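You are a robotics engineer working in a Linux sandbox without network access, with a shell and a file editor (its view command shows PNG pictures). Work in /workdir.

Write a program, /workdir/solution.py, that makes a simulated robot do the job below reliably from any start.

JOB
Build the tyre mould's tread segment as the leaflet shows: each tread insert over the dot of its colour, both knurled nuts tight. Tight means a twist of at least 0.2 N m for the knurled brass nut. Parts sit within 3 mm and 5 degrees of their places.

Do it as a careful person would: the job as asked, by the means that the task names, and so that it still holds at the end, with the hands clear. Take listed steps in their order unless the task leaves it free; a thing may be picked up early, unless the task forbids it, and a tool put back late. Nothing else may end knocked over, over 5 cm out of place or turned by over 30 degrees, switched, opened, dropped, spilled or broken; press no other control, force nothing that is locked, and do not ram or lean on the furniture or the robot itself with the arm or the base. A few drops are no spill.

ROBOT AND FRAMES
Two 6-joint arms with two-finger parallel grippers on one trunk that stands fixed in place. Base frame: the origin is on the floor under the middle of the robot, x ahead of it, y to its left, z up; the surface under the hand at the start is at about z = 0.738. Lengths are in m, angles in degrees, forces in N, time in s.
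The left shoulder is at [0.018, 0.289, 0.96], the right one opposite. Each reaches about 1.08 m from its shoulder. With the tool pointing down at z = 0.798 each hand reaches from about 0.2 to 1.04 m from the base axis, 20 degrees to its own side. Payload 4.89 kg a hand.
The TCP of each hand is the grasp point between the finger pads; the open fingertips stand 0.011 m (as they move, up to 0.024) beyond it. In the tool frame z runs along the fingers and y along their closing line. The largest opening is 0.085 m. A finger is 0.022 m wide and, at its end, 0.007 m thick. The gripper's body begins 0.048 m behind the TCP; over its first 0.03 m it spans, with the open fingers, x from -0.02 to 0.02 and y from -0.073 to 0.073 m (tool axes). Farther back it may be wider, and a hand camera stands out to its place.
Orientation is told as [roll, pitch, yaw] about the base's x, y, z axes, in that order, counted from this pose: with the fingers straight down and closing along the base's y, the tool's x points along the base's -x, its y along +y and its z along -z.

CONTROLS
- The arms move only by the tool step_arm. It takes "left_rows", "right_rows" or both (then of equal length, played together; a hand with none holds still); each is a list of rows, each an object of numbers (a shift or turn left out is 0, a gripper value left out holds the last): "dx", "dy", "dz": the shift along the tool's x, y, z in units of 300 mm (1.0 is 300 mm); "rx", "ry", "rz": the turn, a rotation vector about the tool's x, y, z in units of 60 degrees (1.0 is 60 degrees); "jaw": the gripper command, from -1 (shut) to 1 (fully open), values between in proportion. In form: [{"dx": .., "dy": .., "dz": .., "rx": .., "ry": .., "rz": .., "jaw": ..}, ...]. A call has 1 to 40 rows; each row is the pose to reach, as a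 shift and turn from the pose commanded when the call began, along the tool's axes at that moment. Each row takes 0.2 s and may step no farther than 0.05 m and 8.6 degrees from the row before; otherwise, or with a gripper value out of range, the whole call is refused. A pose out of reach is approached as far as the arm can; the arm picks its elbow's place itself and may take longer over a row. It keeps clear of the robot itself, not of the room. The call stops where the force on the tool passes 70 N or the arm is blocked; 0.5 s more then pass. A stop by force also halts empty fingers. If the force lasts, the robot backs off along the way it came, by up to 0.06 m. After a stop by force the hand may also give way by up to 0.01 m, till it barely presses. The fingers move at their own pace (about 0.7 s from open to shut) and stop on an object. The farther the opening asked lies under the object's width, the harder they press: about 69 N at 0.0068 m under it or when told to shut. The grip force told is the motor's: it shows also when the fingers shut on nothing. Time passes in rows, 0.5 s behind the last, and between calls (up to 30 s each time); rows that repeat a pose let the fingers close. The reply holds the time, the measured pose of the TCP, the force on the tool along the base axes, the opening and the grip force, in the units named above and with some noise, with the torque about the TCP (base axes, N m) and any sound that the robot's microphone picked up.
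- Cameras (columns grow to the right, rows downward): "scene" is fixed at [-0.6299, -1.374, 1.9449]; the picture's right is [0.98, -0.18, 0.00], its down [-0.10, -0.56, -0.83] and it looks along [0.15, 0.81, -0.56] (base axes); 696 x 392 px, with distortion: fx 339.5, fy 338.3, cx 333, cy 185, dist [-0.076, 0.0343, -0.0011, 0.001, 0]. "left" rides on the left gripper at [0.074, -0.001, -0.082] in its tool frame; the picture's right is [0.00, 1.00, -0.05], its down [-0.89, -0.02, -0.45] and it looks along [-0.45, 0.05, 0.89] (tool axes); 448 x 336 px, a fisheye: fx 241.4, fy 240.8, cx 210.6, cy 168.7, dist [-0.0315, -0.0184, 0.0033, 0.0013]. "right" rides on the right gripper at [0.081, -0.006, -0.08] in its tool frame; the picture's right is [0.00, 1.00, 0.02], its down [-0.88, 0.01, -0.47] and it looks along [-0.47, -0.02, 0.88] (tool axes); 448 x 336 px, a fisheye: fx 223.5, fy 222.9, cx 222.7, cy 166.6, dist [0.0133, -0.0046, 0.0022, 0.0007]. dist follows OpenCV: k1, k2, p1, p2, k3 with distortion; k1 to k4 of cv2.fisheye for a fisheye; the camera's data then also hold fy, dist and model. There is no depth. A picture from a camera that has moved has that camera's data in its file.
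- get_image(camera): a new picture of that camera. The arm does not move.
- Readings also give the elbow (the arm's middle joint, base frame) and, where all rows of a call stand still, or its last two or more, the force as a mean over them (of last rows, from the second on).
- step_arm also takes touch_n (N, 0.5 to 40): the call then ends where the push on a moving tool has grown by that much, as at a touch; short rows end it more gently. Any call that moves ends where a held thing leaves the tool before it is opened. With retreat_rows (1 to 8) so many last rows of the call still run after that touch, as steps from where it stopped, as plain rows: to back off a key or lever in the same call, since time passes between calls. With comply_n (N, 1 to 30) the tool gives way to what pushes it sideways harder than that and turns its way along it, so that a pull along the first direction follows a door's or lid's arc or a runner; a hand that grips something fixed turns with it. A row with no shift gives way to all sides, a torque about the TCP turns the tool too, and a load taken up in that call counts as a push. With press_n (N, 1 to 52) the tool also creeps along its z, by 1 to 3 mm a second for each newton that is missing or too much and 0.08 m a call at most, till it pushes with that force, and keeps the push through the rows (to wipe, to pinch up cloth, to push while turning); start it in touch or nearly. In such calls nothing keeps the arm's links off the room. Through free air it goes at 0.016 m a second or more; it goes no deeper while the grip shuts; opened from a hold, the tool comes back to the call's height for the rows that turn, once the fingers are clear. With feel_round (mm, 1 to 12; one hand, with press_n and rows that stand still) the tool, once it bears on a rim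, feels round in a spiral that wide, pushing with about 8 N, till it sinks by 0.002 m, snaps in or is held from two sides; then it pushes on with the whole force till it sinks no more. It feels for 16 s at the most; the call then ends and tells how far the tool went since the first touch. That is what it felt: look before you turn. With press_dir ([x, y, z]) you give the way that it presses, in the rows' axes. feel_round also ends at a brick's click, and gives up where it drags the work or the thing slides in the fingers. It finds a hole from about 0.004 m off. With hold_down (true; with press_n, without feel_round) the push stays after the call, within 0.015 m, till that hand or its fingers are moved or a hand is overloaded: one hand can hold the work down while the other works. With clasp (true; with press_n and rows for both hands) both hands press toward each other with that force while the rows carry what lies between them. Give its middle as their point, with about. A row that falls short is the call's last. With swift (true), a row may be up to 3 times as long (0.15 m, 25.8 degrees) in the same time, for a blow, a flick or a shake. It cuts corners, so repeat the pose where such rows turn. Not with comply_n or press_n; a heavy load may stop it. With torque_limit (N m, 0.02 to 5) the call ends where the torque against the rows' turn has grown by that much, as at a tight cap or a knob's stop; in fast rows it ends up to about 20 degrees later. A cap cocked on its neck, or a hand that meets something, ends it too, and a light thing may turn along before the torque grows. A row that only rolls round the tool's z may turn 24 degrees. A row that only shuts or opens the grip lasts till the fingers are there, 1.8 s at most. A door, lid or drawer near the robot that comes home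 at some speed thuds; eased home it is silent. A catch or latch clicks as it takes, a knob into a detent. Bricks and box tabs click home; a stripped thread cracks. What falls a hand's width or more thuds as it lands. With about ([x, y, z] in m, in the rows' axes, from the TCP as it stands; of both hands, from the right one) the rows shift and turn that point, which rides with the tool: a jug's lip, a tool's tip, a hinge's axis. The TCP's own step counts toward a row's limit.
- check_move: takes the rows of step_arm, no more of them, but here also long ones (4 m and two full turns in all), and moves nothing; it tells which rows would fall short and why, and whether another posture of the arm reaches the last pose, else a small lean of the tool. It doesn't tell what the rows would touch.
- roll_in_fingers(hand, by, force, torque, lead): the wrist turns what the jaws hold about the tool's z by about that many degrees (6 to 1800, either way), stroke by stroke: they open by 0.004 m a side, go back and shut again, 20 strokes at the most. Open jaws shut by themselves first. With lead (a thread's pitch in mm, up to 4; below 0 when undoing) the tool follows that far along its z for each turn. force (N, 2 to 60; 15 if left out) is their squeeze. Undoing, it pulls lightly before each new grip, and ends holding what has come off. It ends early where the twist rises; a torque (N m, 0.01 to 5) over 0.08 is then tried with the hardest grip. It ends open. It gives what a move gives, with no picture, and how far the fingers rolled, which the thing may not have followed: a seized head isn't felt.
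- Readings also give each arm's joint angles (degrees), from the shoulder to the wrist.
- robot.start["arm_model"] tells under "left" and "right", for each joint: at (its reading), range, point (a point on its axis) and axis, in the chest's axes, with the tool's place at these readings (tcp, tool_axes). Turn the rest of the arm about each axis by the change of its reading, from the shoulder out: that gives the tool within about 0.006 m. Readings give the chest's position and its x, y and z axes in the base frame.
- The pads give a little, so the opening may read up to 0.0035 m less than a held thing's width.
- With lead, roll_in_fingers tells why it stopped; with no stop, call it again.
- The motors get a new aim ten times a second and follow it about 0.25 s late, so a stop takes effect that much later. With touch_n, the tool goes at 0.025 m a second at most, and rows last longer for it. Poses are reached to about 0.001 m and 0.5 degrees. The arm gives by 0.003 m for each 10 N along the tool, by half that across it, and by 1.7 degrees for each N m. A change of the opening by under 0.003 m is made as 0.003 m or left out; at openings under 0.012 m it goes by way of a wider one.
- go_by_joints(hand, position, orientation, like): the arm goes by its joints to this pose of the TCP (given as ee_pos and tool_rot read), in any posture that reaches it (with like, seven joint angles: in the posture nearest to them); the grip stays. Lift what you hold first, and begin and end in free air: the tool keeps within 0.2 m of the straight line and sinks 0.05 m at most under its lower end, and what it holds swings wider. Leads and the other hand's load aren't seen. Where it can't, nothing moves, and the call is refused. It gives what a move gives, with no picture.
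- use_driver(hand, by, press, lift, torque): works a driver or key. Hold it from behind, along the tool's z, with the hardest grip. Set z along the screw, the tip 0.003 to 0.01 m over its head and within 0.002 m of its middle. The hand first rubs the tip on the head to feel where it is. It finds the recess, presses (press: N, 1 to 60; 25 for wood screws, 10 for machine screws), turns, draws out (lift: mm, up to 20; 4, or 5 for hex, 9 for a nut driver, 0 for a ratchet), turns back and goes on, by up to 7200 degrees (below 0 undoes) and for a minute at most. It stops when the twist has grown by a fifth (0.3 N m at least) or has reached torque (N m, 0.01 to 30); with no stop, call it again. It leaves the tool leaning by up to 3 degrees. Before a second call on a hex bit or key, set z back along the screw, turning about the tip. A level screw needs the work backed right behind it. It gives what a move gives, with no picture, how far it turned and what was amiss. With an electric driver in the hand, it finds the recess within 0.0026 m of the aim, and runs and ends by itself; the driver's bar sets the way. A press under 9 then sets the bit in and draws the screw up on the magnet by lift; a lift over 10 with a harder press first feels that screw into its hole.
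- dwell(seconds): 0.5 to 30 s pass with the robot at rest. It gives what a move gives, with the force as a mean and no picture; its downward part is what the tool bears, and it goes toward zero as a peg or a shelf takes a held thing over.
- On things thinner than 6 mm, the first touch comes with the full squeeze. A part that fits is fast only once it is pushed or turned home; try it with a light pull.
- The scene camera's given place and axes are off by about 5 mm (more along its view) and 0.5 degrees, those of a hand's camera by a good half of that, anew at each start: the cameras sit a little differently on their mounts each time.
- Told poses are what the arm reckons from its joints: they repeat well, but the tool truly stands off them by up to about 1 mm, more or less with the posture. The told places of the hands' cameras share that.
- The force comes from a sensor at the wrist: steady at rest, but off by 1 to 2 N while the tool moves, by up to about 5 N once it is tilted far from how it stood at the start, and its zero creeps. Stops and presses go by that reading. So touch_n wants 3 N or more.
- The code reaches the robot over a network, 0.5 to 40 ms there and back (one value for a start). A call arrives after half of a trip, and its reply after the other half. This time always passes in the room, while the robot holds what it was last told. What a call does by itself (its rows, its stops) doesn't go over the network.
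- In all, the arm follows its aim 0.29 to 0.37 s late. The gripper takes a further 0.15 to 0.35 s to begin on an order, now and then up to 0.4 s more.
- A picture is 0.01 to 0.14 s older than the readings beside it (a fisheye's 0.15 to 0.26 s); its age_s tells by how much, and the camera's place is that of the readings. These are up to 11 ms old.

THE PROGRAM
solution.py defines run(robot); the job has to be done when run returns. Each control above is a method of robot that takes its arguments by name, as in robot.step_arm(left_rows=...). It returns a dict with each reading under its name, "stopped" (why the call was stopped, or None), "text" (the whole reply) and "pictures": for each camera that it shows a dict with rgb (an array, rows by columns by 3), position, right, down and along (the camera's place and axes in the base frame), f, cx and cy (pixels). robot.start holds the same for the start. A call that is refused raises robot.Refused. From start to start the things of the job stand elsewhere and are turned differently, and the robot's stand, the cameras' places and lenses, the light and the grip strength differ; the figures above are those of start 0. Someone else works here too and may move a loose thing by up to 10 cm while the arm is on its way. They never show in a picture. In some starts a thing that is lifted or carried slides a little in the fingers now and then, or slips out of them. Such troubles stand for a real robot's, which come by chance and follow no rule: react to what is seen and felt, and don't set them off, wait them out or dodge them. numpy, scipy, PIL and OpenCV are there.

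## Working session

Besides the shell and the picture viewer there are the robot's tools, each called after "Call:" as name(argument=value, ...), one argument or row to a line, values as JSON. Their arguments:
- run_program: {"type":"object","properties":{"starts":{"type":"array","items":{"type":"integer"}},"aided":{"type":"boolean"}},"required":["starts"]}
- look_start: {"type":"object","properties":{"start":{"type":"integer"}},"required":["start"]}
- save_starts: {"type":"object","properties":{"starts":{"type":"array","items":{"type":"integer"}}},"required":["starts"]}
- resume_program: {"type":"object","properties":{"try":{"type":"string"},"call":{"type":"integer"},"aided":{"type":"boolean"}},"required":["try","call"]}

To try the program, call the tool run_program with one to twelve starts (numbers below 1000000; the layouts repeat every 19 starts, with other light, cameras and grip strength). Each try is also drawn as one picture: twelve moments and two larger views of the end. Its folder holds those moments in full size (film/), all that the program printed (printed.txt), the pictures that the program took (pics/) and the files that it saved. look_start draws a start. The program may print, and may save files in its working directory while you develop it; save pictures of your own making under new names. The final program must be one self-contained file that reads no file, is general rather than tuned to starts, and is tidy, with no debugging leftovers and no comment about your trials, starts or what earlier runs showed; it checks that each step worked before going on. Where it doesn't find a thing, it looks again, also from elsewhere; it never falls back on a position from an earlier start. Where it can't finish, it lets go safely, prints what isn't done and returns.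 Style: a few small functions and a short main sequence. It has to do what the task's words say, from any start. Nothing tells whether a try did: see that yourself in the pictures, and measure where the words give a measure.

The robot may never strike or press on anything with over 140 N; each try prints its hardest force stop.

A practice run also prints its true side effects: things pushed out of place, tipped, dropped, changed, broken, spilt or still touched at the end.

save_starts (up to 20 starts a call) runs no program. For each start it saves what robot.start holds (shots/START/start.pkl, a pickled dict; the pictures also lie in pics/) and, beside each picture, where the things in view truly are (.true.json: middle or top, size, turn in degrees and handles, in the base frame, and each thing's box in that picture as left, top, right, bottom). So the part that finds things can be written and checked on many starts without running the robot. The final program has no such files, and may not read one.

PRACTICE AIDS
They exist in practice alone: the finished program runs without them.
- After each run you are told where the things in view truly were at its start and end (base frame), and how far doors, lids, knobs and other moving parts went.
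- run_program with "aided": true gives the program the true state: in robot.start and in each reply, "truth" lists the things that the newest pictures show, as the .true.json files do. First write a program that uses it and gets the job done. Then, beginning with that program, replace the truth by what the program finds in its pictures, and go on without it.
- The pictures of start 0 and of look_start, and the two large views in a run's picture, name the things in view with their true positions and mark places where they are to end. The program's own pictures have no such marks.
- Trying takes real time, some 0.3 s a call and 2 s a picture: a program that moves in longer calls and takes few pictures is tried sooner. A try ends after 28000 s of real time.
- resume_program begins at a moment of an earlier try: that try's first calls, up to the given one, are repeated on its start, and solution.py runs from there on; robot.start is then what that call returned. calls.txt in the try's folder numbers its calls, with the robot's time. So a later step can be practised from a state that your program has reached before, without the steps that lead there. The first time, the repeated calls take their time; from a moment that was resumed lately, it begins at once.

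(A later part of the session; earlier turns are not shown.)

```bash
cd /workdir && sed -n 420,730p solution.py
```

```text
# ---------------------------------------------------------------- matching shapes to pictures

def traced(view, points, tangents):
    """Where pieces of edges fall in the picture, their normals there and their lengths."""
    pixels = view.project(points)
    spans = view.project(points + 0.1 * MM * tangents) - pixels
    return pixels, unit(spans)[..., ::-1] * [1, -1], 10 * norm(spans)


def agreement(edges, pixels, normals):
    """How well the picture's edges follow each of these pieces (-1 to 1)."""
    (c, s), found = normals.T.astype(np.float32), sample(edges, pixels)
    return found[..., 0] * (c * c - s * s) + found[..., 1] * (2 * c * s)


def slide(part, views, shifts):
    """The part at that one of the shifts where its edges agree best with the pictures."""
    total, length = np.zeros(len(shifts)), 20
    for view in views:
        points, tangents = part.outline(view)
        points, tangents = (a[::len(points) // 110 + 1] for a in (points, tangents))
        pixels, normals, lengths = traced(view, points, tangents)
        slopes = (view.project(points + MM * np.eye(3)[:, None]) - pixels) / MM
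        moved = pixels.astype(np.float32) + np.tensordot(shifts.astype(np.float32), slopes.astype(np.float32), 1)
        total, length = total + agreement(view.wide_edges, moved, normals) @ lengths, length + lengths.sum()
    best = part.at(shift(*shifts[total.argmax()]) @ part.pose)
    best.score = total.max() / length
    return best


def colour_miss(part, views):
    """How much the pictures lack the colour of the part's top, or of its dot (0 to 1)."""
    mark = part.middle + Z * (part.points[:, 2].max() - part.middle[2]) * (0.3 if part.kind == "plate" else 0.9)
    mark = mark + part.pose[:3, 1] * 9 * MM * (part.kind in ("nut", "clamp"))
    if part.kind in DOTS:
        x = DOT_SHIFTS[part.kind]
        mark = put(part.pose, np.array([x, 0, tread(DOTS[part.kind] + x)]) * part.size)
        views = [view for view in views if unit(view.pose[:3, 3] - mark) @ part.pose[:3, 2] > 0.25]
    spots = [(view, view.project(mark + 1.5 * MM * np.array([X, Y, -X, -Y]))) for view in views]
    colours = [c for view, pixels in spots for c in sample(view.rgb, pixels)[sample(view.clear, pixels) > 0.5]]
    if not colours:
        return 0.6
    colour = np.average(np.log(np.add(colours, 10)), 0, np.clip(255 - np.min(colours, 1), 1, 80))
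    return np.clip(1 - tint(colour, COLOURS[part.kind]) / 0.3, 0, 1)


def likeness(part, views, others=()):
    """How well the pictures show the part: up to 1 for edges in all directions, less where its colour is missing."""
    shown, sought = np.zeros((2, 2)), 10 * np.eye(2)
    for view in views:
        pixels, normals, lengths = traced(view, *part.outline(view, [part, *others]))
        across = unit(normals @ view.pose[:2, :2].T)
        shown += across.T * lengths * agreement(view.edges, pixels, normals) @ across
        sought += across.T * lengths * sample(view.clear, pixels) @ across
    weakest = np.linalg.eigvals(inv(sought) @ shown).real.min()
    return 0.6 * shown.trace() / sought.trace() + 0.4 * weakest - 0.2 * colour_miss(part, views)


def edge_misses(part, view, others, within):
    """For each piece of edge: the way to the picture's edge (px), its trust and how a move of the part changes it."""
    points, tangents = part.outline(view, [part, *others])
    if not len(points):
        return np.zeros((0, 8))
    pixels, normals, lengths = traced(view, points, tangents)
    steps = np.arange(-within - 0.5, within + 0.6, 0.25)
    lines, steps = pixels[:, None] + steps[:, None] * normals[:, None], steps[2:-2]
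    colours = sum(sample(view.vivid, lines + a * normals[:, None, ::-1] * [1, -1]) for a in (-1, 0, 1)) / 3
    change = norm(colours[:, 4:] - colours[:, :-4]) / (sample(view.faint, pixels)[:, None] + 1e-3)
    peaks = (change == ndimage.maximum_filter1d(change, 7, axis=1)) & (abs(steps) < within)
    trust = peaks * sample(view.clear, lines[:, 2:-2]) * change ** 2 / (1 + change ** 2)
    best = np.arange(len(points)), (trust * change ** 0.5 * np.exp(-(steps / within) ** 2)).argmax(1)
    crest = np.maximum(change - 0.8 * change[best][:, None], 0) * (abs(steps - steps[best[1], None]) < 1.1)
    slopes = 10 * ((view.project(points + 0.1 * MM * np.eye(3)[:, None]) - pixels) * normals).sum(-1).T
    turns = np.cross((points - part.middle) / MM, slopes) * np.radians(1)
    return np.column_stack([crest @ steps / (crest.sum(1) + 1e-9), trust[best] * lengths / 3, slopes, turns])


def fit(part, views, freedom, axes=np.eye(3), others=(), reaches=(4, 3, 3, 2, 2)):
    """The part moved onto the pictures' edges. freedom: its likely shifts (mm) and turns (degrees) on the axes."""
    basis, moved = np.kron(np.eye(2), axes) * freedom, np.zeros(6)
    for within in reaches:
        rows = np.vstack([edge_misses(part, view, others, within) for view in views])
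        misses, trust, slopes, step = rows[:, 0], rows[:, 1], rows[:, 2:] @ basis, np.zeros(6)
        for tolerance in np.geomspace(within, 0.25 * within, 6):
            weighted = slopes.T * trust / (1 + ((misses - slopes @ step) / tolerance) ** 2) ** 2
            step = np.linalg.solve(weighted @ slopes + np.eye(6), weighted @ misses - moved)
        moved, step = moved + step, basis @ step
        part = part.at(shift(*part.middle + step[:3] * MM) @ turn(step[3:]) @ shift(*-part.middle) @ part.pose)
    part.score = likeness(part, views, others)
    return part


# ---------------------------------------------------------------- what lies on the bench

FAMILIES = {("plate",): (196, 20, 20), (*DOTS, "clamp"): (56, 44, 15), ("nut",): (26, 24, 8), ("pin", "dowel"): (14, 10, 8)}
PLAIN, SURE, FAIR, LIKELY, FAINT = 0.6, 0.4, 0.34, 0.25, 0.2


def family_of(kind):
    return next(family for family in FAMILIES if kind in family)


def overlay(views, images, points, known=()):
    """What the images show at these points, where no known part hides them; the nearest cameras count most."""
    total, count = 0.06, 0.2
    for view, image in zip(views, images):
        pixels, clear = view.project(points), view.blank(view.clear, [part.points for part in known])
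        weight = sample(clear, pixels) * (0.3 / norm(points - view.pose[:3, 3])) ** 4
        total, count = total + weight * sample(image, pixels), count + weight
    return (total / count).astype(np.float32)


def mean_over(image, length, width, yaw, aside=0):
    """At each pixel, the image's mean over a turned rectangle of this size (pixels)."""
    reach = np.hypot(length, width) / 2 + 2
    x, y, _ = np.moveaxis(plane(turn(-yaw * Z), reach, reach, 1), -1, 0)
    kernel = np.clip(length / 2 + 0.5 - abs(x), 0, 1) * np.clip(width / 2 + 0.5 - abs(y - aside), 0, 1)
    return cv2.filter2D(image, -1, kernel / kernel.sum())


def blobs(image, length, width):
    """The rows and columns of bright patches of about this size, the plainest first."""
    bright = np.max([mean_over(image, length, width, yaw)
                     - 0.9 * np.maximum(mean_over(image, length + 16, width, yaw), mean_over(image, length, width + 16, yaw))
                     for yaw in np.arange(0, 180, min(15, 360 / length))], 0)
    peaks = np.argwhere((bright == ndimage.maximum_filter(bright, int(width) | 1)) & (bright > 0.04))
    return tuple(peaks[np.argsort(-bright[tuple(peaks.T)])].T)


def rest_poses(kind, size, toppled):
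    """The poses in which a part can rest on a plane, with its middle over the origin."""
    shape = SHAPES[kind]
    tips = [90 * Y] + [180 * Y] * (kind != "dowel") + [-90 * Y, 90 * X, -90 * X] * bool(shape.width) if toppled else [0 * Y]
    for tip in map(turn, tips):
        extent = abs(tip[:3, :3]) @ shape.extent
        count = round(0.6 * norm(extent[:2])) + 4 if shape.width or abs(tip[2, 2]) < 0.5 else 1
        for yaw in np.arange(count) * 360 / count:
            yield shift(z=extent[2] / 2 * size) @ turn(yaw * Z) @ tip @ shift(*-shape.middle * size)


class Bench:
    """The fixed things, the parts that are in place and the loose ones, as the pictures have shown them."""
    STEP = 2 * MM

    def __init__(self, base, scale):
        self.base, self.scale, self.size = base, scale, scale * MM
        places = [("table", 0, 0, -34), ("board", 0, -25, -22), ("carrier", 0, 0, 0), ("rack", 270, -25, -6),
                  ("stud", -120, 0, 0), ("stud", 120, 0, 0)]
        self.table, self.board, *self.fixed = (Part(kind, base @ shift(*np.multiply(place, self.size)), scale)
                                               for kind, *place in places)
        self.mould = [part for part in self.fixed if part.kind != "rack"]
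        self.placed, self.aim, self.loose, self.tried, self.spins = [], [], [], [], itertools.cycle((0, 35, -35))
        self.grid = plane(self.table.pose @ shift(0.015, 0.04), 0.52, 0.29, self.STEP)

    def near(self, point, within=0.06):
        return [part for part in self.fixed + self.placed + self.loose if norm(part.points - point).min() < within]

    def gaps(self, points, but=None):
        """How far these points stay from each thing nearby; with no part in question, from the next place too."""
        things = [self.table, self.board] + self.fixed + self.placed + self.loose + self.aim * (but is None)
        middle = points.mean(0)
        reach = norm(points - middle).max() + 0.03
        return np.array([part.distance(points).min() for part in things if part is not but
                         and norm(part.middle - middle) < reach + norm(part.shape.extent) / 2 * part.size])

    def ground(self, points):
        """The points moved onto the table, the board, the carrier or the rack."""
        height = np.full(points.shape[:-1], self.table.pose[2, 3])
        for part in (self.board, *self.fixed[:2]):
            over = (abs(put(inv(part.pose), points)) < part.shape.high * self.size)[..., :2].all(-1)
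            height = np.where(over, part.pose[2, 3], height)
        return points + (height - points[..., 2])[..., None] * Z

    def follow(self, views):
        """Takes note if the carrier has slid on the felt; the places on it go along."""
        carrier, parts = self.mould[0], self.mould[:1] + self.placed
        edges = {view: [part.outline(view, parts + self.aim) for part in parts] for view in views}
        whole, shifts = Assembly(carrier, edges, carrier.pose), plane(np.eye(4), 16 * MM, 16 * MM, 2 * MM).reshape(-1, 3)
        starts = [whole] + [slide(whole.at(whole.pose @ turn(yaw * Z)), views, shifts) for yaw in (-6, -3, 0, 3, 6)]
        here, *there = (fit(start, views, [2, 2, 0, 0, 0, 1], reaches=(6, 4, 3, 2, 2)) for start in starts)
        seen = max([here] + there, key=lambda seen: seen.score + 0.05 * (seen is here))
        if seen.score > LIKELY and norm(seen.points - carrier.points).max() > 1.3 * MM:
            for part in self.mould:
                part.move(seen.motion)

    def find_leaflet(self, views):
        """The leaflet's stand, from the line where its pale sheet meets the table."""
        pale = overlay(views, [(v.rgb[..., 2] + 9) / (v.rgb.max(-1) + 9) for v in views], self.grid)
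        behind = put(inv(self.base), self.grid)[..., 1] > 125 * self.size
        steps = {yaw: (mean_over(pale, 210, 2, yaw, 1.5) - mean_over(pale, 210, 2, yaw, -1.5)) * behind
                 for yaw in np.arange(-30, 30.1, 1.0)}
        yaw = max(steps, key=lambda yaw: steps[yaw].max())
        foot = self.grid.reshape(-1, 3)[steps[yaw].argmax()]
        return Part("leaflet", shift(*foot) @ turn((heading(self.base[:, 1]) + yaw) * Z), 1.0)

    def supports(self, point, length):
        """The planes that a part here may rest on; at the board's edge it may lean from there to the table."""
        yield shift(*self.ground(point))
        local, step = put(inv(self.board.pose), point), self.board.shape.extent[2] * self.size
        beyond = abs(local[:2]) - self.board.shape.high[:2] * self.size
        for axis in np.flatnonzero((beyond > -0.3 * length) & (beyond.max() < 0.75 * length)):
            slope = step / max(beyond[axis] + 0.45 * length, 1.8 * step)
            normal = Z + slope * np.sign(local[axis]) * self.board.pose[:3, axis]
            yield shift(*point[:2], self.board.pose[2, 3] - slope * beyond[axis]) @ turn(swing(Z, normal))
        if abs(beyond.max()) < 0.4 * length:
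            yield shift(*self.ground(point) + np.sign(beyond.max()) * step * Z)
        if self.over_carrier(point, min(0.3 * length, 0.015)):
            yield self.perch(point, min(0.5 * length, 0.03))

    def over_carrier(self, point, margin=0.0):
        return (abs(put(inv(self.mould[0].pose), point)) < self.mould[0].shape.high * self.size + margin)[:2].all()

    def perch(self, point, radius):
        """The plane on which a thing of this radius comes to rest on the carrier, its pegs and its parts."""
        pegs = put(self.mould[0].pose, np.multiply([(x, y, 10) for x in DOTS.values() for y in PEGS], self.size))
        floor = self.ground(plane(shift(*point), radius, radius, self.STEP)).reshape(-1, 3)
        tops = np.vstack([pegs, floor, point - Z] + [part.points for part in self.placed])
        faces = ConvexHull(tops[norm((tops - point)[:, :2]) < radius]).equations
        faces = faces[faces[:, 2] > 0.01]
        heights = -(faces[:, :2] @ point[:2] + faces[:, 3]) / faces[:, 2]
        return shift(*point[:2], heights.min()) @ turn(swing(Z, faces[heights.argmin(), :3]))

    def settle(self, part, views, others, leaning=False):
        """The part fitted to the pictures; it scores less where it floats, sinks into something or has toppled."""
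        slack = 6 if leaning or abs(part.pose[2, 2]) < 0.999 else 1
        part = fit(part, views, [2, 2, 0.3 * slack, 0.4 * slack, 0.4 * slack, 3], others=others)
        gap = min(other.distance(part.points).min() for other in (self.table, self.board, *others))
        part.score -= 0.03 * max(abs(gap) / MM - 2, 0) + 0.02 * (1 - part.pose[2, 2]) + 0.1 * self.over_carrier(part.middle)
        solid = [other for other in (self.board, *others) if other.kind != "stud" or part.kind not in ("nut", "clamp")]
        part.score -= any(other.distance(part.middle[None])[0] < 0 for other in solid)
        sunk = (self.ground(part.points) - part.points)[:, 2]
        part.move(shift(z=sunk[sunk < 3 * MM].max(initial=0)))
        return part

    def identify(self, point, kinds, views, within, guesses=()):
        """The part of one of these kinds, near this point, that the pictures show best."""
        views = sorted((v for v in views if sample(v.clear, v.project(point[None]))[0] > 0.5),
                       key=lambda v: norm(v.pose[:3, 3] - point))[:6]
        if not views:
            return Part(kinds[0], shift(*point), self.scale)
        shifts = plane(np.eye(4), within, within, 2.2 * MM).reshape(-1, 3)
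        shifts, others = shifts[norm(shifts) < within], self.near(point)
        found = [self.settle(guess, views, others) for guess in guesses if self.over_carrier(point)]
        for toppled in (False, True):
            for kind in kinds:
                for support in self.supports(point, SHAPES[kind].extent.max() * self.size):
                    tries = [slide(Part(kind, support @ pose, self.scale), views[:3], shifts @ support[:3, :3].T)
                             for pose in rest_poses(kind, self.size, toppled)]
                    found += [self.settle(part, views, others) for part in best_first(tries)[:3]]
            if best_first(found)[0].score > PLAIN and SHAPES[kinds[0]].width:
                break
        leaning = best_first(found)[0]
        for _ in range(2):
            leaning = self.settle(leaning, views, others, leaning=True)
        return max(found + [leaning], key=lambda part: part.score - 0.05 * (part is leaning) - 0.1 * sum(
            old.kind == part.kind and old.pose[:3, 2] @ part.pose[:3, 2] > 0.8 for old in self.tries(part)))

    def reconsider(self, part, views):
        """The part, or a better match round its middle if it shows only fairly well."""
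        again = LIKELY / 2 < part.score < PLAIN and self.identify(part.middle, [part.kind], views, 9 * MM)
        return again if again and again.score > part.score else part

    def find_parts(self, views, missing):
        """Searches the pictures for the missing parts, the large ones first."""
        ground, self.loose = self.ground(self.grid), []
        for family, (length, width, height) in FAMILIES.items():
            wanted, points = [kind for kind in missing if kind in family], ground + height * MM * Z
            odd = overlay(views, [view.odd for view in views], points, self.fixed + self.placed + self.loose)
            for point in points[blobs(odd, length * MM / self.STEP, width * MM / self.STEP)][:len(wanted) + 12 + 20 * (length < 20)]:
                if sum(part.kind in family and part.score - self.doubt(part) > SURE for part in self.loose) >= len(wanted):
                    break
                if all(part.distance(point[None]) > 2 * MM for part in self.fixed + self.placed + self.loose):
                    part = self.reconsider(self.identify(point, sorted(set(wanted)), views, (0.5 * width + 5) * MM), views)
                    self.loose += [part] * bool(part.score > LIKELY)
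            surplus = best_first(part for part in self.loose if part.kind in family)[len(wanted) + 2 * (length < 20):]
            self.loose = [part for part in self.loose if part not in surplus]

    def find_fallen(self, views, kind):
        """Searches on and beside the carrier, where the colours give no hint, for a part that has fallen."""
        points = plane(self.mould[0].pose @ shift(z=0.02), 0.16, 0.06, 0.02).reshape(-1, 3)
        found = best_first(self.identify(point, [kind], views, 15 * MM) for point in points)[:4]
        part = best_first(self.reconsider(part, views) for part in found)[0]
        self.loose += [part] * bool(part.score > FAINT)

    def revise(self, guess, views, missing):
        """The part that closer pictures show in place of the guess; its neighbours are brought up to date too."""
        self.loose = [part for part in self.loose if norm(part.middle - guess.middle) > 9 * MM] + [guess]
        for old in [part for part in self.near(guess.middle) if part in self.loose]:
            self.loose.remove(old)
            kinds = [kind for kind in family_of(old.kind) if kind == old.kind or kind in missing and old is guess]
            new = self.reconsider(self.identify(old.middle, kinds, views, (16 if old.shape.width else 9) * MM, [old]), views)
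            self.loose += [new] if new.score > FAINT else [old] * (old is not guess)
        return new

    def tries(self, part):
        """The parts that the fingers have failed to find where this one seems to lie."""
        return [old for old in self.tried if norm(part.middle - old.middle) < 0.015]

    def doubt(self, part):
        """What speaks against taking this part next; one that has fallen on the carrier is in the way."""
        return 0.2 * len(self.tries(part)) + 0.1 * (abs(part.pose[2, 2]) < 0.7) - 0.5 * self.over_carrier(part.middle)


def best_first(parts):
    return sorted(parts, key=lambda part: -part.score)


# ---------------------------------------------------------------- the arms

class Arm:
    OPEN, WRIST, SIDE, FOLDED, REACH, MARGIN = 0.085, 0.242, 0.134, 0.156, 0.805, 0.015
```

```bash
cd /workdir && sed -n 730,960p solution.py
```

```text
    OPEN, WRIST, SIDE, FOLDED, REACH, MARGIN = 0.085, 0.242, 0.134, 0.156, 0.805, 0.015

    def __init__(self, robot, hand):
        self.robot, self.hand, self.reply = robot, hand, robot.start
        self.sign = 1 if hand == "left" else -1
        self.shoulder = np.add(robot.start["chest position"], [0.06, 0.42 * self.sign, 0])
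        self.home = shift(*self.shoulder + [0.29, 0.18 * self.sign, 0.04]) @ DOWN
        self.frame, self.mount, self.misses = np.eye(4), np.eye(4), []
        self.bench = self.other = self.held = None

    def read(self, name):
        return np.array(self.reply[f"{self.hand}_{name}"])

    @property
    def pose(self):
        angles = Rotation.from_euler("xyz", self.read("tool_rot"), degrees=True)
        return self.frame @ shift(*self.read("ee_pos")) @ turn(angles.as_rotvec(degrees=True)) @ DOWN

    @property
    def opening(self):
        return float(self.read("opening"))

    def view(self, reply):
        return View(reply["pictures"][self.hand], self.pose, self.opening, self.frame, self.mount)

    def look(self):
        return self.view(self.robot.get_image(camera=self.hand))

    def posture(self, tool):
        """How far the arm stretches for this pose, the way that it points, and the tool's lean and spin."""
        wrist = tool[:3, 3] - self.WRIST * tool[:3, 2] - self.shoulder
        pan = heading(wrist) + self.sign * np.degrees(np.arcsin(min(1, self.SIDE / norm(wrist[:2]))))
        across = turn(pan * Z)[:3, 1]
        stretch = norm(wrist + self.sign * self.SIDE * across - 0.1 * unit(np.cross(tool[:3, 2], across)))
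        lean = swing(-Z, tool[:3, 2])
        spin = heading((turn(-lean) @ tool @ DOWN)[:3, 0])
        return stretch, pan, lean, pan + wrap(spin - pan)

    def strain(self, tool):
        """How near this pose takes the wrist to the end of its range (0 to 1); infinite out of reach."""
        stretch, pan, _, spin = self.posture(tool)
        within = self.FOLDED < stretch < self.REACH and abs(spin - pan) < 170 and pan * self.sign > -55
        return ((spin - pan) / 170) ** 2 if within else np.inf

    def way(self, *stops):
        """Poses through the stops, a row apart, that turn the wrist through its free range."""
        for start, end in zip(stops, stops[1:]):
            a, b = (np.hstack([pose[:3, 3], *self.posture(pose)[2:]]) for pose in (start, end))
            count = int(max(norm((b - a)[:3]) / 0.04, (norm((b - a)[3:6]) + abs(b - a)[6]) / 8) + 0.99)
            yield from (shift(*s[:3]) @ turn(s[3:6]) @ turn(s[6] * Z) @ DOWN for s in np.linspace(a, b, count + 1)[1:])
            yield from [end] * bool(count)

    def call(self, control, **arguments):
        """Runs one of the robot's controls and tells why it stopped."""
        try:
            self.reply = control(**arguments)
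        except self.robot.Refused as refusal:
            raise Failed(f"a move of the {self.hand} arm was refused: {refusal}")
        if self.held and "left the tool" in str(self.reply["stopped"]):
            lost, self.held = self.held, None
            self.bench.loose = [part for part in self.bench.loose if part.kind != lost.kind]  # all are sought anew
            raise Failed(f"the {lost.kind} slipped out of the fingers")
        return self.reply["stopped"]

    def play(self, steps, opening=None, **options):
        """One call of step_arm; the steps are poses in the tool's frame."""
        rows = [dict(zip(("dx", "dy", "dz", "rx", "ry", "rz"), np.append(s[:3, 3] / 0.3, turn_of(s) / 60).tolist()))
                for s in steps]
        if opening is not None:
            rows[0]["jaw"] = float(np.clip(2 * opening / self.OPEN - 1, -1, 1))
        return self.call(self.robot.step_arm, **{f"{self.hand}_rows": rows}, **options)

    def stay(self, rows=1, **options):
        return self.play([np.eye(4)] * rows, **options)

    def move(self, *goals, opening=None):
        """Goes through the goals; a second go makes up for what the arm had given under a push."""
        for stops, tolerance in ((goals, 4 * MM), (goals[-1:], 10 * MM)):
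            poses = [*self.way(self.pose, *stops), goals[-1], goals[-1]]
            while poses:
                steps = [inv(self.pose) @ p for p in poses[:40]]
                steps = list(itertools.takewhile(lambda step: norm(turn_of(step)) < 165, steps))
                if self.play(steps, opening):
                    raise Failed(f"the {self.hand} arm was stopped: {self.reply['stopped']}")
                poses = poses[len(steps):]
            if norm((self.pose - goals[-1])[:3, 3]) < tolerance:
                return
        raise Failed(f"the {self.hand} arm fell short")

    def creep(self, goal):
        """Goes slowly to the goal and stops at a touch; tells how far is left."""
        step = inv(self.pose) @ goal
        shares = [*np.linspace(0, 1, min(int(norm(step[:3, 3]) / (5 * MM)), 36) + 2)[1:], 1, 1]
        if not self.play([shift(*step[:3, 3] * s) @ turn(turn_of(step) * s) for s in shares], touch_n=5):
            whole = np.round((goal - self.pose)[:3, 3] / MM) * MM  # the motors aim at whole millimetres
            if 0 < norm(whole) < 6 * MM:
                self.play([inv(self.pose) @ shift(*whole) @ self.pose] * 2)
        return norm((goal - self.pose)[:3, 3])

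    def lower(self, height):
        """Creeps straight down to this height; tells how far is left."""
        return self.creep(shift(z=height - self.pose[2, 3]) @ self.pose)

    def cloud(self, tool, opening=None):
        """Points on the gripper and on what it holds."""
        held = [self.held.points] if self.held else []
        return put(tool, np.vstack([gripper_cloud(opening or self.opening), *held]))

    def hover(self, tool, opening=None):
        """The pose raised over the height of loose parts and clear of all else."""
        tool = shift(z=max(0, self.bench.base[2, 3] + 0.04 - self.cloud(tool, opening)[:, 2].min())) @ tool
        while self.bench.gaps(self.cloud(tool, opening)).min() < self.MARGIN:
            tool = shift(z=5 * MM) @ tool
        return tool

    def travel(self, goal, opening=None):
        """Goes up, across as low as is safe, and down to a goal in free air."""
        wide = max(opening or 0, self.opening)
        ends = [self.hover(self.pose, wide), self.hover(goal, wide)]
        if ends[0][2, 3] > self.pose[2, 3] + 5 * MM:
            self.move(ends[0])
        height = min(end[2, 3] for end in ends)
        while any(self.bench.gaps(self.cloud(pose, wide)).min() < 0.8 * self.MARGIN or self.posture(pose)[0] < self.FOLDED
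                  for pose in self.finely(*ends)):
            height += 0.015
            ends = [shift(z=max(0, height - end[2, 3])) @ end for end in ends]
        self.move(*ends, goal, opening=opening)

    def finely(self, start, end):
        poses = [start, *self.way(start, end)]
        return [a + share * (b - a) for a, b in zip(poses, poses[1:]) for share in (0.33, 0.67, 1)]

    def park(self):
        if norm((self.pose - self.home)[:3, 3]) > 0.02:
            self.travel(self.home)


def nearest(arms, part):
    return min(arms, key=lambda arm: norm(part.middle - arm.shoulder))


# ---------------------------------------------------------------- looking

def look_at(arm, point, stance, spin=0, lean=0):
    """A list of one picture, or none, taken with the point at about this stance in the tool's frame."""
    arm.other.park()
    outward = unit(np.cross(point - arm.shoulder, Z))
    spin += heading(arm.bench.base[:, 1])
    choices = []
    for tip, more in itertools.product((0, 12, 24, 36, 48), (0, -40, 40)):
        ideal = shift(*point) @ turn(tip * outward) @ turn((spin + more) * Z) @ turn(lean * Y) @ DOWN @ inv(shift(*stance))
        tool = arm.hover(ideal, Arm.OPEN)
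        choices.append((arm.strain(tool) + tip / 12 + abs(more) / 30 + (tool - ideal)[2, 3] / 0.02, tool))
    cost, tool = min(choices, key=lambda choice: choice[0])
    if cost < np.inf:
        with contextlib.suppress(Failed):
            arm.travel(tool, Arm.OPEN)
            return [arm.look()]
    return []


def look_closely(arm, point):
    stances = (0.05, 0.085, 0.065), (-0.025, 0, 0.065), (0.05, -0.085, 0.065)
    return [view for stance in stances for view in look_at(arm, point, stance)]


def find_base(arms):
    """The carrier's rough pose, from the first pictures or from others taken high over the table."""
    views = [arm.view(arm.robot.start) for arm in arms]
    for arm, x in itertools.product(arms, (0.6, 0.75, 0.45)):
        plain, base = max((spot_base(view, arm.shoulder[2] - 0.194) for view in views), key=lambda found: found[0])
        if plain > 15:
            return base
        arm.other.move(shift(z=0.05) @ arm.other.home)
        arm.move(shift(x, 0, arm.shoulder[2] + 0.09) @ DOWN)
        views = [arm.look()]
    raise Lost("the carrier was not found")


def find_bench(arms):
    """Finds the carrier and the leaflet, and how each camera sits on its hand."""
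    bench = Bench(find_base(arms), 1.0)
    for arm in arms:
        arm.bench = arm.other.bench = bench
        stances = [(0.16, 0, 0), (0.09, 0, 25), (0.11, 0, -20), (0.1, -80, 0), (0.1, 0, 0), (0.1, 80, 0)][::arm.sign]
        views = [view for height, spin, lean in stances + [(0.1, 135 * arm.sign, 0)]
                 for view in look_at(arm, bench.base[:3, 3], (0.02, 0, height), spin, lean)]
        views += [view for y in (-0.15, 0.15) for view in look_at(arm, bench.base[:3, 3], (0.02, y, 0.18))]
        arm.mount, base, scale = calibrate(views, bench.base)
        if arm is arms[0]:
            bench = Bench(base, scale)
            bench.fixed.append(bench.find_leaflet(views))
        arm.frame = bench.base @ inv(base)
    return bench


def survey(arms, missing):
    """Looks over the whole table for the missing parts, from other angles each time."""
    bench, views = arms[0].bench, []
    spin = next(bench.spins)
    for arm in sorted(arms, key=lambda arm: abs(arm.pose[1, 3])):
        for x, ys in ((0.03, (0.11, -0.03, -0.17)), (0.2, (-0.17, -0.03, 0.11)), (0.37, (0.22, 0.09, -0.04, -0.17))):
            for y in ys:
                views += look_at(arm, put(bench.base, [-x * arm.sign, y, -0.025]), (-0.01, 0, 0.18), spin, 15)
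    bench.fixed[-1] = bench.find_leaflet(views)
    bench.find_parts(views, missing)
    if sum(part.kind == missing[0] and part.score > SURE for part in bench.loose) < missing.count(missing[0]):
        bench.find_fallen(views, missing[0])


def locate(arms, kind, missing):
    """A loose part of this kind, just seen from close by."""
    bench = arms[0].bench
    for again in range(4):
        if again:
            survey(arms, missing)
        guesses = [part for part in bench.loose if (part.kind in family_of(kind) if again else
                                                    part.kind == kind and part.score - bench.doubt(part) > FAINT / 2)]
        for guess in sorted(guesses, key=lambda part: (part.kind != kind) / 2 + bench.doubt(part) - part.score):
            part = bench.revise(guess, look_closely(nearest(arms, guess), guess.middle), missing)
            if part in bench.loose and part.kind == kind:
                return part
    raise Lost(f"no loose {kind} was found")


# ---------------------------------------------------------------- choosing grips

Grip = collections.namedtuple("Grip", "cost arm part hold width")
Way = collections.namedtuple("Way", "cost goal take give meeting")
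TIP_HEIGHTS = {**dict.fromkeys(DOTS, [8, 14]), "pin": [18], "dowel": [16], "plate": [23], "clamp": [22], "nut": [4]}
SQUEEZE, SLACK = 8 * MM, 9 * MM
```

```bash
cd /workdir && sed -n 960,1302p solution.py
```

```text
SQUEEZE, SLACK = 8 * MM, 9 * MM
PITCH, TORQUE = 1.25, 0.4


def resting(up):
    """The turn that lays a part on that one of its sides which faces away from this direction."""
    return turn(swing(np.sign(up) * (abs(up) == abs(up).max()), Z))


def holds(part):
    """The ways to hold the part from above: a cost, the tool's pose in the part's frame, and the width."""
    rest = resting(part.pose[2, :3])
    points, middle = put(rest, part.shape.points * part.size), put(rest, part.shape.middle * part.size)
    shared = (-22, 22) * (part.kind == "plate")  # room for two hands, each still near the centre of mass
    if rest[2, 2] > 0.5:
        middle, tips = 0 * middle, np.multiply(TIP_HEIGHTS[part.kind], part.size)
        ways = tips, range(0, 360, 90 if part.shape.width else 360), (0, -4, 4, -9, 9, *shared), (0, -14, 14, -28, 28)
    else:
        tips = sorted({max(points[:, 2].min() + 2.2 * MM, points[:, 2].max() - depth * MM) for depth in (11, 20)})
        ways = tips, range(0, 360, 90), (0, -6, 6, -12, 12, -14, 14, *shared), (0, -15, 15)
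    for tip, spin, aside, lean in itertools.product(*ways):
        frame = shift(*middle[:2], tip) @ turn(spin * Z) @ shift(aside * MM)
        local = put(inv(frame), points)
        between = local[(abs(local[:, 0]) < 11 * MM) & (local[:, 2] > MM)]
        if len(between) and np.ptp(between[:, 0]) > 7.5 * MM and np.ptp(between[:, 1]) < 0.06:
            width, pivot = np.ptp(between[:, 1]), 11 * MM * (np.cos(np.radians(lean)) + abs(np.sin(np.radians(lean))))
            tool = frame @ shift(0, between[:, 1].min() + width / 2, pivot) @ turn(lean * Y) @ DOWN
            x, y, z = put(inv(tool), points).T
            pressed = (abs(x) < 11 * MM) & (z < 11 * MM) & (abs(y) > width / 2 - 0.6 * MM)
            if pressed.any() and np.hypot(np.ptp(x[pressed]), np.ptp(z[pressed])) > 6 * MM:
                cost = abs(aside) ** 0.5 + abs(lean) / 3 + (tip - tips[0]) / MM + 4 * (spin % 180 > 0)
                yield cost, inv(rest) @ tool @ shift(z=11 * MM - fingertip(width)), width


def trouble(arm, tool, width, but):
    """What speaks against working the fingers at this pose: reach, grips that missed there, things close by."""
    cost = 2 * arm.strain(tool) + sum(15 / (1 + np.sum(((tool - miss) * [2, 2, 2, 100]) ** 2)) for miss in arm.misses)
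    if cost == np.inf:
        return cost
    cloud = np.vstack([gripper_cloud(round(opening, 3)) for opening in (width, width + SLACK)])
    gaps = arm.bench.gaps(put(tool, cloud), but) / MM
    return cost + (np.maximum(7 - gaps, 0) ** 3).sum() / 10 if gaps.min() > 0.2 else np.inf


def grips(arm, part):
    """For each way to hold the part, the best grip of this arm."""
    likes = part.likes()
    if not part.shape.width and abs(part.pose[2, 2]) < 0.7:
        rolled = part.pose @ turn(heading(part.pose[2]) * Z)
        ends = [np.eye(4)] + [shift(*2 * part.shape.middle * part.size) @ turn(180 * X)] * (part.kind == "dowel")
        likes = [part.at(rolled @ end) for end in ends]
    elif abs(part.pose[2, 2]) < 0.7:
        likes = [part]
    return [min((Grip(cost + trouble(arm, like.pose @ hold, width, part), arm, like, hold, width) for like in likes),
                key=lambda grip: grip.cost) for cost, hold, width in holds(likes[0])]


def meeting(take, give):
    """The two tools' poses for passing a part from one grip to the other in the air; None if they would touch."""
    bench, sign = take.arm.bench, take.arm.sign
    for like in take.part.at(np.eye(4)).likes(90):
        first, second = take.hold, like.pose @ give.hold
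        part = shift(max(bench.base[0, 3] - 0.1, 0.42), 0, bench.base[2, 3] + 0.1)
        part[:3, :3] = Rotation.align_vectors([-sign * Y - Z, sign * Y - Z], [first[:3, 2], second[:3, 2]])[0].as_matrix()
        tools = [part @ shift(*-like.middle) @ hold for hold in (first, second)]
        points = put(inv(second) @ first, gripper_cloud(round(take.width + SLACK, 3)))[:, None]
        blocks = gripper_blocks(give.width + SLACK)
        apart = norm(np.maximum(abs(points - blocks.mean(1)) - np.ptp(blocks, axis=1) / 2, 0)).min()
        if apart > 4 * MM and take.arm.strain(tools[0]) + give.arm.strain(tools[1]) < 1:
            return tools


def plan(arms, part, goal):
    """The ways to bring the part to the goal, the best first; one that has to be tipped over passes from hand to hand."""
    takes, gives = ({arm: grips(arm, thing) for arm in arms} for thing in (part, goal))
    alike, pairs = resting(part.pose[2, :3])[2] @ resting(goal.pose[2, :3])[2], []
    if alike > 0.5:
        pairs = [pair for arm in arms for pair in zip(takes[arm], gives[arm])]
    elif alike > -0.5:
        for arm in arms:
            plumb = [give for give in gives[arm.other] if (give.part.pose @ give.hold)[2, 2] < -0.99]
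            pairs += itertools.product(cheapest(takes[arm])[:40], cheapest(plumb)[:14])
    least = min((give.cost for arm in arms for give in gives[arm]), default=0)
    for way in cheapest(Way(take.cost + give.cost - least + 8 * norm(part.middle - take.arm.shoulder), goal, take, give, None)
                        for take, give in pairs if give.cost < np.inf):
        tools = way.take.arm is not way.give.arm and meeting(way.take, way.give)
        if way.take.arm is way.give.arm or tools:
            yield way._replace(meeting=tools)


def cheapest(choices):
    return sorted((choice for choice in choices if choice.cost < np.inf), key=lambda choice: choice.cost)


def laid_out(arm, part):
    """The part, on the side that is now under it, at the roomiest place on the felt that the arm reaches."""
    bench = arm.bench
    level = part.at(turn(swing(part.pose[:3, :3] @ resting(part.pose[2, :3])[2, :3], Z)) @ part.pose)
    foot = np.append(level.middle[:2], level.points[:, 2].min())
    spots = put(bench.board.pose, [np.multiply((x, y, 0), bench.size) for x in range(-260, 261, 20) for y in (-82, -20, 40)])
    places = [part.at(shift(*spot - foot) @ level.pose) for spot in spots if arm.strain(shift(*spot) @ DOWN) < np.inf]
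    things = bench.fixed + bench.loose
    return max(places, key=lambda place: (min(0.028, *(thing.distance(place.points).min() for thing in things)),
                                          arm.other.strain(shift(*place.middle) @ DOWN) < np.inf,
                                          min(norm(thing.points - place.middle).min() for thing in things)))


def choose_way(arms, part, goal):
    """The way to the goal or, for a part that is hemmed in or has to be righted first, to a free place on the felt."""
    ways = [*itertools.islice((way for way in plan(arms, part, goal) if way.give.hold[2, 2] < -0.99), 1)]
    if not ways or ways[0].cost > 24:
        righted = part.at(part.pose @ turn(90 * X)) if part.pose[2, 2] < -0.7 else goal if part.kind == "plate" else part
        places = (laid_out(nearest(arms, part), thing) for thing in (righted, part))
        ways += itertools.islice((way for place in places for way in plan(arms, part, place)), 1)
    if not ways:
        raise Failed(f"there is no way to grip the {part.kind}")
    return min(ways, key=lambda way: way.cost + 10 * (way.goal is not goal))


# ---------------------------------------------------------------- handling parts

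def grasp(grip, tool):
    """Feels the way to the tool's pose and shuts the fingers on the part."""
    arm = grip.arm
    if arm.creep(tool) > 2.5 * MM:
        raise Failed(f"the fingers met something on their way to the {grip.part.kind}")
    miss = inv(arm.pose) @ tool
    arm.stay(opening=grip.width - SQUEEZE if grip.width > 0.02 else 0)
    if not -2.5 * MM < arm.opening - grip.width < 1.3 * MM + 0.02 * grip.width:
        arm.stay(opening=max(arm.opening, grip.width) + SLACK)
        raise Failed(f"the fingers did not find the {grip.part.kind}")
    arm.held = grip.part.at(shift(miss[0, 3], 0, miss[2, 3]) @ inv(grip.hold))


def release(arm):
    arm.stay(opening=arm.opening + SLACK)
    arm.held = None


def pick(grip):
    arm, tool = grip.arm, grip.part.pose @ grip.hold
    arm.misses.append(tool)
    arm.other.park()
    arm.travel(arm.hover(tool @ shift(z=-0.06), grip.width + SLACK), grip.width + SLACK)
    grasp(grip, tool)
    arm.misses.pop()


def hand_over(take, give, tools):
    """Passes the part to the other hand, which grips it from another side."""
    take.arm.travel(tools[0])
    give.arm.travel(tools[1] @ shift(z=-0.06), give.width + SLACK)
    grasp(give, take.arm.pose @ inv(tools[0]) @ tools[1])
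    release(take.arm)
    take.arm.creep(take.arm.pose @ shift(z=-0.05))
    take.arm.park()


def check_hold(arm):
    """Looks whether the part has slid in the fingers, and takes note of where it is now."""
    view = arm.look()
    part = arm.held.at(view.tool @ arm.held.pose)
    tries = [fit(part.at(shift(z=-drop * MM) @ part.pose), [view], [0.7, 0.2, 2 if drop else 0.3, 0.2, 0.5, 0.2],
                 view.tool[:3, :3], reaches=(3, 2, 2)) for drop in (0, -3, 2, 4, 6, 8, 10, 12)]
    seen = max(tries, key=lambda seen: seen.score - 5 * norm(seen.middle - part.middle))
    if norm(seen.middle - part.middle) > 2 * MM and seen.score > max(tries[0].score + 0.05, FAINT):
        arm.held = seen.at(inv(view.tool) @ seen.pose)


def set_down(arm, place):
    """Puts the held part down on the felt."""
    tool = place.pose @ inv(arm.held.pose)
    arm.travel(arm.hover(tool))
    arm.creep(shift(z=-3 * MM) @ tool)
    place.score = SURE
    arm.bench.loose.append(place)
    release(arm)


def seat(arm, place, step):
    """Sets the held part over its place and presses it on; feels round for the way in if it sticks."""
    arm.travel(arm.hover(shift(*step.entry) @ place.pose @ inv(arm.held.pose)))
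    check_hold(arm)
    home = place.pose @ inv(arm.held.pose)
    if arm.creep(shift(*step.entry) @ home) > 6 * MM:
        raise Failed(f"something is in the way of the {place.kind}")
    if step.entry[:2].any():
        arm.creep(shift(z=(arm.pose - home)[2, 3]) @ home)
    arm.lower(home[2, 3])
    for options in [{"press_n": 12}] + 2 * [{"press_n": 18, "feel_round": 4}]:
        arm.stay(6, **options)
        if (arm.pose - home)[2, 3] < -8 * MM:
            raise Failed(f"nothing bears the {place.kind}")
        if (arm.pose - home)[2, 3] > step.caught:
            check_hold(arm)
        if (arm.pose @ arm.held.pose - place.pose)[2, 3] < step.caught:
            return roll(arm, 600) if place.kind == "nut" else release(arm)
    raise Failed(f"the {place.kind} did not go in")


def roll(arm, degrees):
    """Screws the nut on, and lets go of it; tells whether it has come tight."""
    arm.held = None
    stopped = arm.call(arm.robot.roll_in_fingers, hand=arm.hand, by=degrees, lead=PITCH, torque=TORQUE)
    return "torque asked" in str(stopped)


def tighten(arms, nut):
    """Grips the nut on its stud and turns it until the wrist feels the torque."""
    grip = choose_way(arms, nut, nut).take
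    pick(grip)
    if not any(roll(grip.arm, 1800) for _ in range(4)):
        raise Failed("the nut did not come tight")


def push_home(arms, goal):
    """Presses on a part with the tips of the shut fingers; tells how high it stands, or None if they miss it."""
    grip = min((grip for arm in arms for grip in grips(arm, goal) if grip.hold[2, 2] < -0.99),
               key=lambda grip: grip.cost + 20 * norm(grip.arm.pose[:3, 3] - goal.middle))
    arm, top = grip.arm, goal.points[norm((goal.points - goal.pose[:3, 3])[:, :2]) < 12 * MM, 2].max()
    tool = grip.part.pose @ grip.hold @ shift(y=17 * MM * (goal.kind == "clamp"))
    tool[2, 3] = top + fingertip(0)
    arm.other.park()
    arm.travel(arm.hover(shift(z=0.02) @ tool), 0)
    arm.creep(shift(z=-4 * MM) @ tool)
    for force, rows in ((20, 7), (40, 10), (52, 16)):
        if (arm.pose - tool)[2, 3] > 0.8 * MM:
            arm.stay(rows, press_n=force, comply_n=2)
    proud = (arm.pose - tool)[2, 3]
    return proud if proud > -3 * MM else None


def inspect(arms, goal):
    """The part as the pictures show it on its place; None if it is not there."""
    arm = min(arms, key=lambda arm: norm(arm.pose[:3, 3] - goal.middle))
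    views, others = look_closely(arm, goal.middle), arm.bench.near(goal.middle)
    arm.bench.follow(views)
    seen = best_first(fit(goal.at(shift(z=proud * MM) @ goal.pose), views, [2, 2, 2, 0.3, 0.3, 1], others=others)
                      for proud in (0, 4, 8))[0]
    aside, askew = norm((seen.middle - goal.middle)[:2]), norm(turn_of(inv(goal.pose) @ seen.pose))
    return seen if seen.score > FAIR and aside < 3 * MM and askew < 5 else None


def secure(arms, goal):
    """Drives the part home if it stands proud; tells how high it stands then, or None if it is not on its place."""
    if goal.kind == "dowel":  # the cameras hardly tell it from its empty hole
        proud = push_home(arms, goal)
        inspect(arms, goal)
        return proud
    before = seen = inspect(arms, goal)
    if seen and goal.kind == "nut":
        tighten(arms, seen)
        seen = inspect(arms, goal)
        if seen and norm((seen.middle - before.middle)[:2]) > 3 * MM:  # the torque counts only on the nut's axis
            raise Failed("the nut wandered off between the fingers")
    elif seen and seen.middle[2] > goal.middle[2] + 1.2 * MM:
        push_home(arms, goal)
        seen = inspect(arms, goal)
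    return seen and seen.middle[2] - goal.middle[2]


# ---------------------------------------------------------------- the job

Step = collections.namedtuple("Step", "part entry caught")


def leaflet_steps(bench):
    """Each part in its place, in the leaflet's order, with the offset that it comes from and its guides' height."""
    def step(kind, place, entry, caught, yaw=0):
        pose = bench.base @ shift(*np.multiply(place, bench.size)) @ turn(yaw * Z)
        return Step(Part(kind, pose, bench.scale), bench.base[:3, :3] @ entry * bench.size, caught * bench.size)

    return ([step(colour, (x, 0, 0), (2, 0, 12), 4) for colour, x in DOTS.items()]
            + [step("pin", (x, 0, tread(x) - 11.2), (0, 0, 17), 8) for x in DOTS.values() if x]
            + [step("dowel", (x, y, -12.3), (0, 0, 17), 10.5) for x in (-60, 60) for y in (37, -37)]
            + [step("plate", (0, y, 0), (0, y / 15, 21), 9) for y in (37, -37)]
            + [step("clamp", (x, 0, 0), (0, 0, 59), 9, 180 * (x < 0)) for x in (-120, 120)]
            + [step("nut", (x, 0, 44.6), (0, 0, 14), 9) for x in (-120, 120)])


def deliver(arms, steps):
    """Takes a loose part to the first step's place, by way of a free place if it cannot be gripped for that."""
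    goal, bench = steps[0].part, arms[0].bench
    for _ in range(3):
        part = locate(arms, goal.kind, [step.part.kind for step in steps])
        bench.tried.append(part)
        way = choose_way(arms, part, goal)
        pick(way.take)
        bench.loose.remove(bench.tried.pop())
        if way.meeting:
            hand_over(way.take, way.give, way.meeting)
        if way.goal is goal:
            return seat(way.give.arm, way.give.part, steps[0])
        set_down(way.give.arm, way.give.part)


def let_go(arms):
    """Puts down whatever is held and takes both hands clear."""
    for arm in 3 * sorted(arms, key=lambda arm: bool(arm.held)):
        with contextlib.suppress(Failed):
            if arm.held:
                set_down(arm, laid_out(arm, arm.held.at(DOWN @ arm.held.pose)))
            arm.park()


def attempt(action, arms, *arguments):
    try:
        return action(arms, *arguments)
    except Failed as trouble:
        print(f"Trying again: {trouble}.")
        let_go(arms)
        return np.inf


def carry_out(arms, steps):
    """Works at the first step until its part is home; after every other failure all parts are sought anew."""
    proud, bench = None, arms[0].bench
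    bench.aim = [steps[0].part]
    for failures in range(8):
        if proud is None:
            bench.loose = [] if failures in (2, 4, 6) else bench.loose
            attempt(deliver, arms, steps)
        proud = attempt(secure, arms, steps[0].part)
        if proud is not None and proud < 2 * MM:
            return
    raise Lost(f"the {steps[0].part.kind} would not go home")


def run(robot):
    arms = left, right = Arm(robot, "left"), Arm(robot, "right")
    left.other, right.other, steps = right, left, []
    try:
        bench = find_bench(arms)
        steps = leaflet_steps(bench)
        bench.mould += [step.part for step in steps]
        while steps:
            carry_out(arms, steps)
            bench.placed.append(steps.pop(0).part)
        print("The tread segment is built and both nuts are tight.")
    except Exception as trouble:
        print(f"Giving up: {trouble}. Not done: {', '.join(step.part.kind for step in steps) or 'all of the job'}.")
    if left.bench:
        let_go(arms)
```

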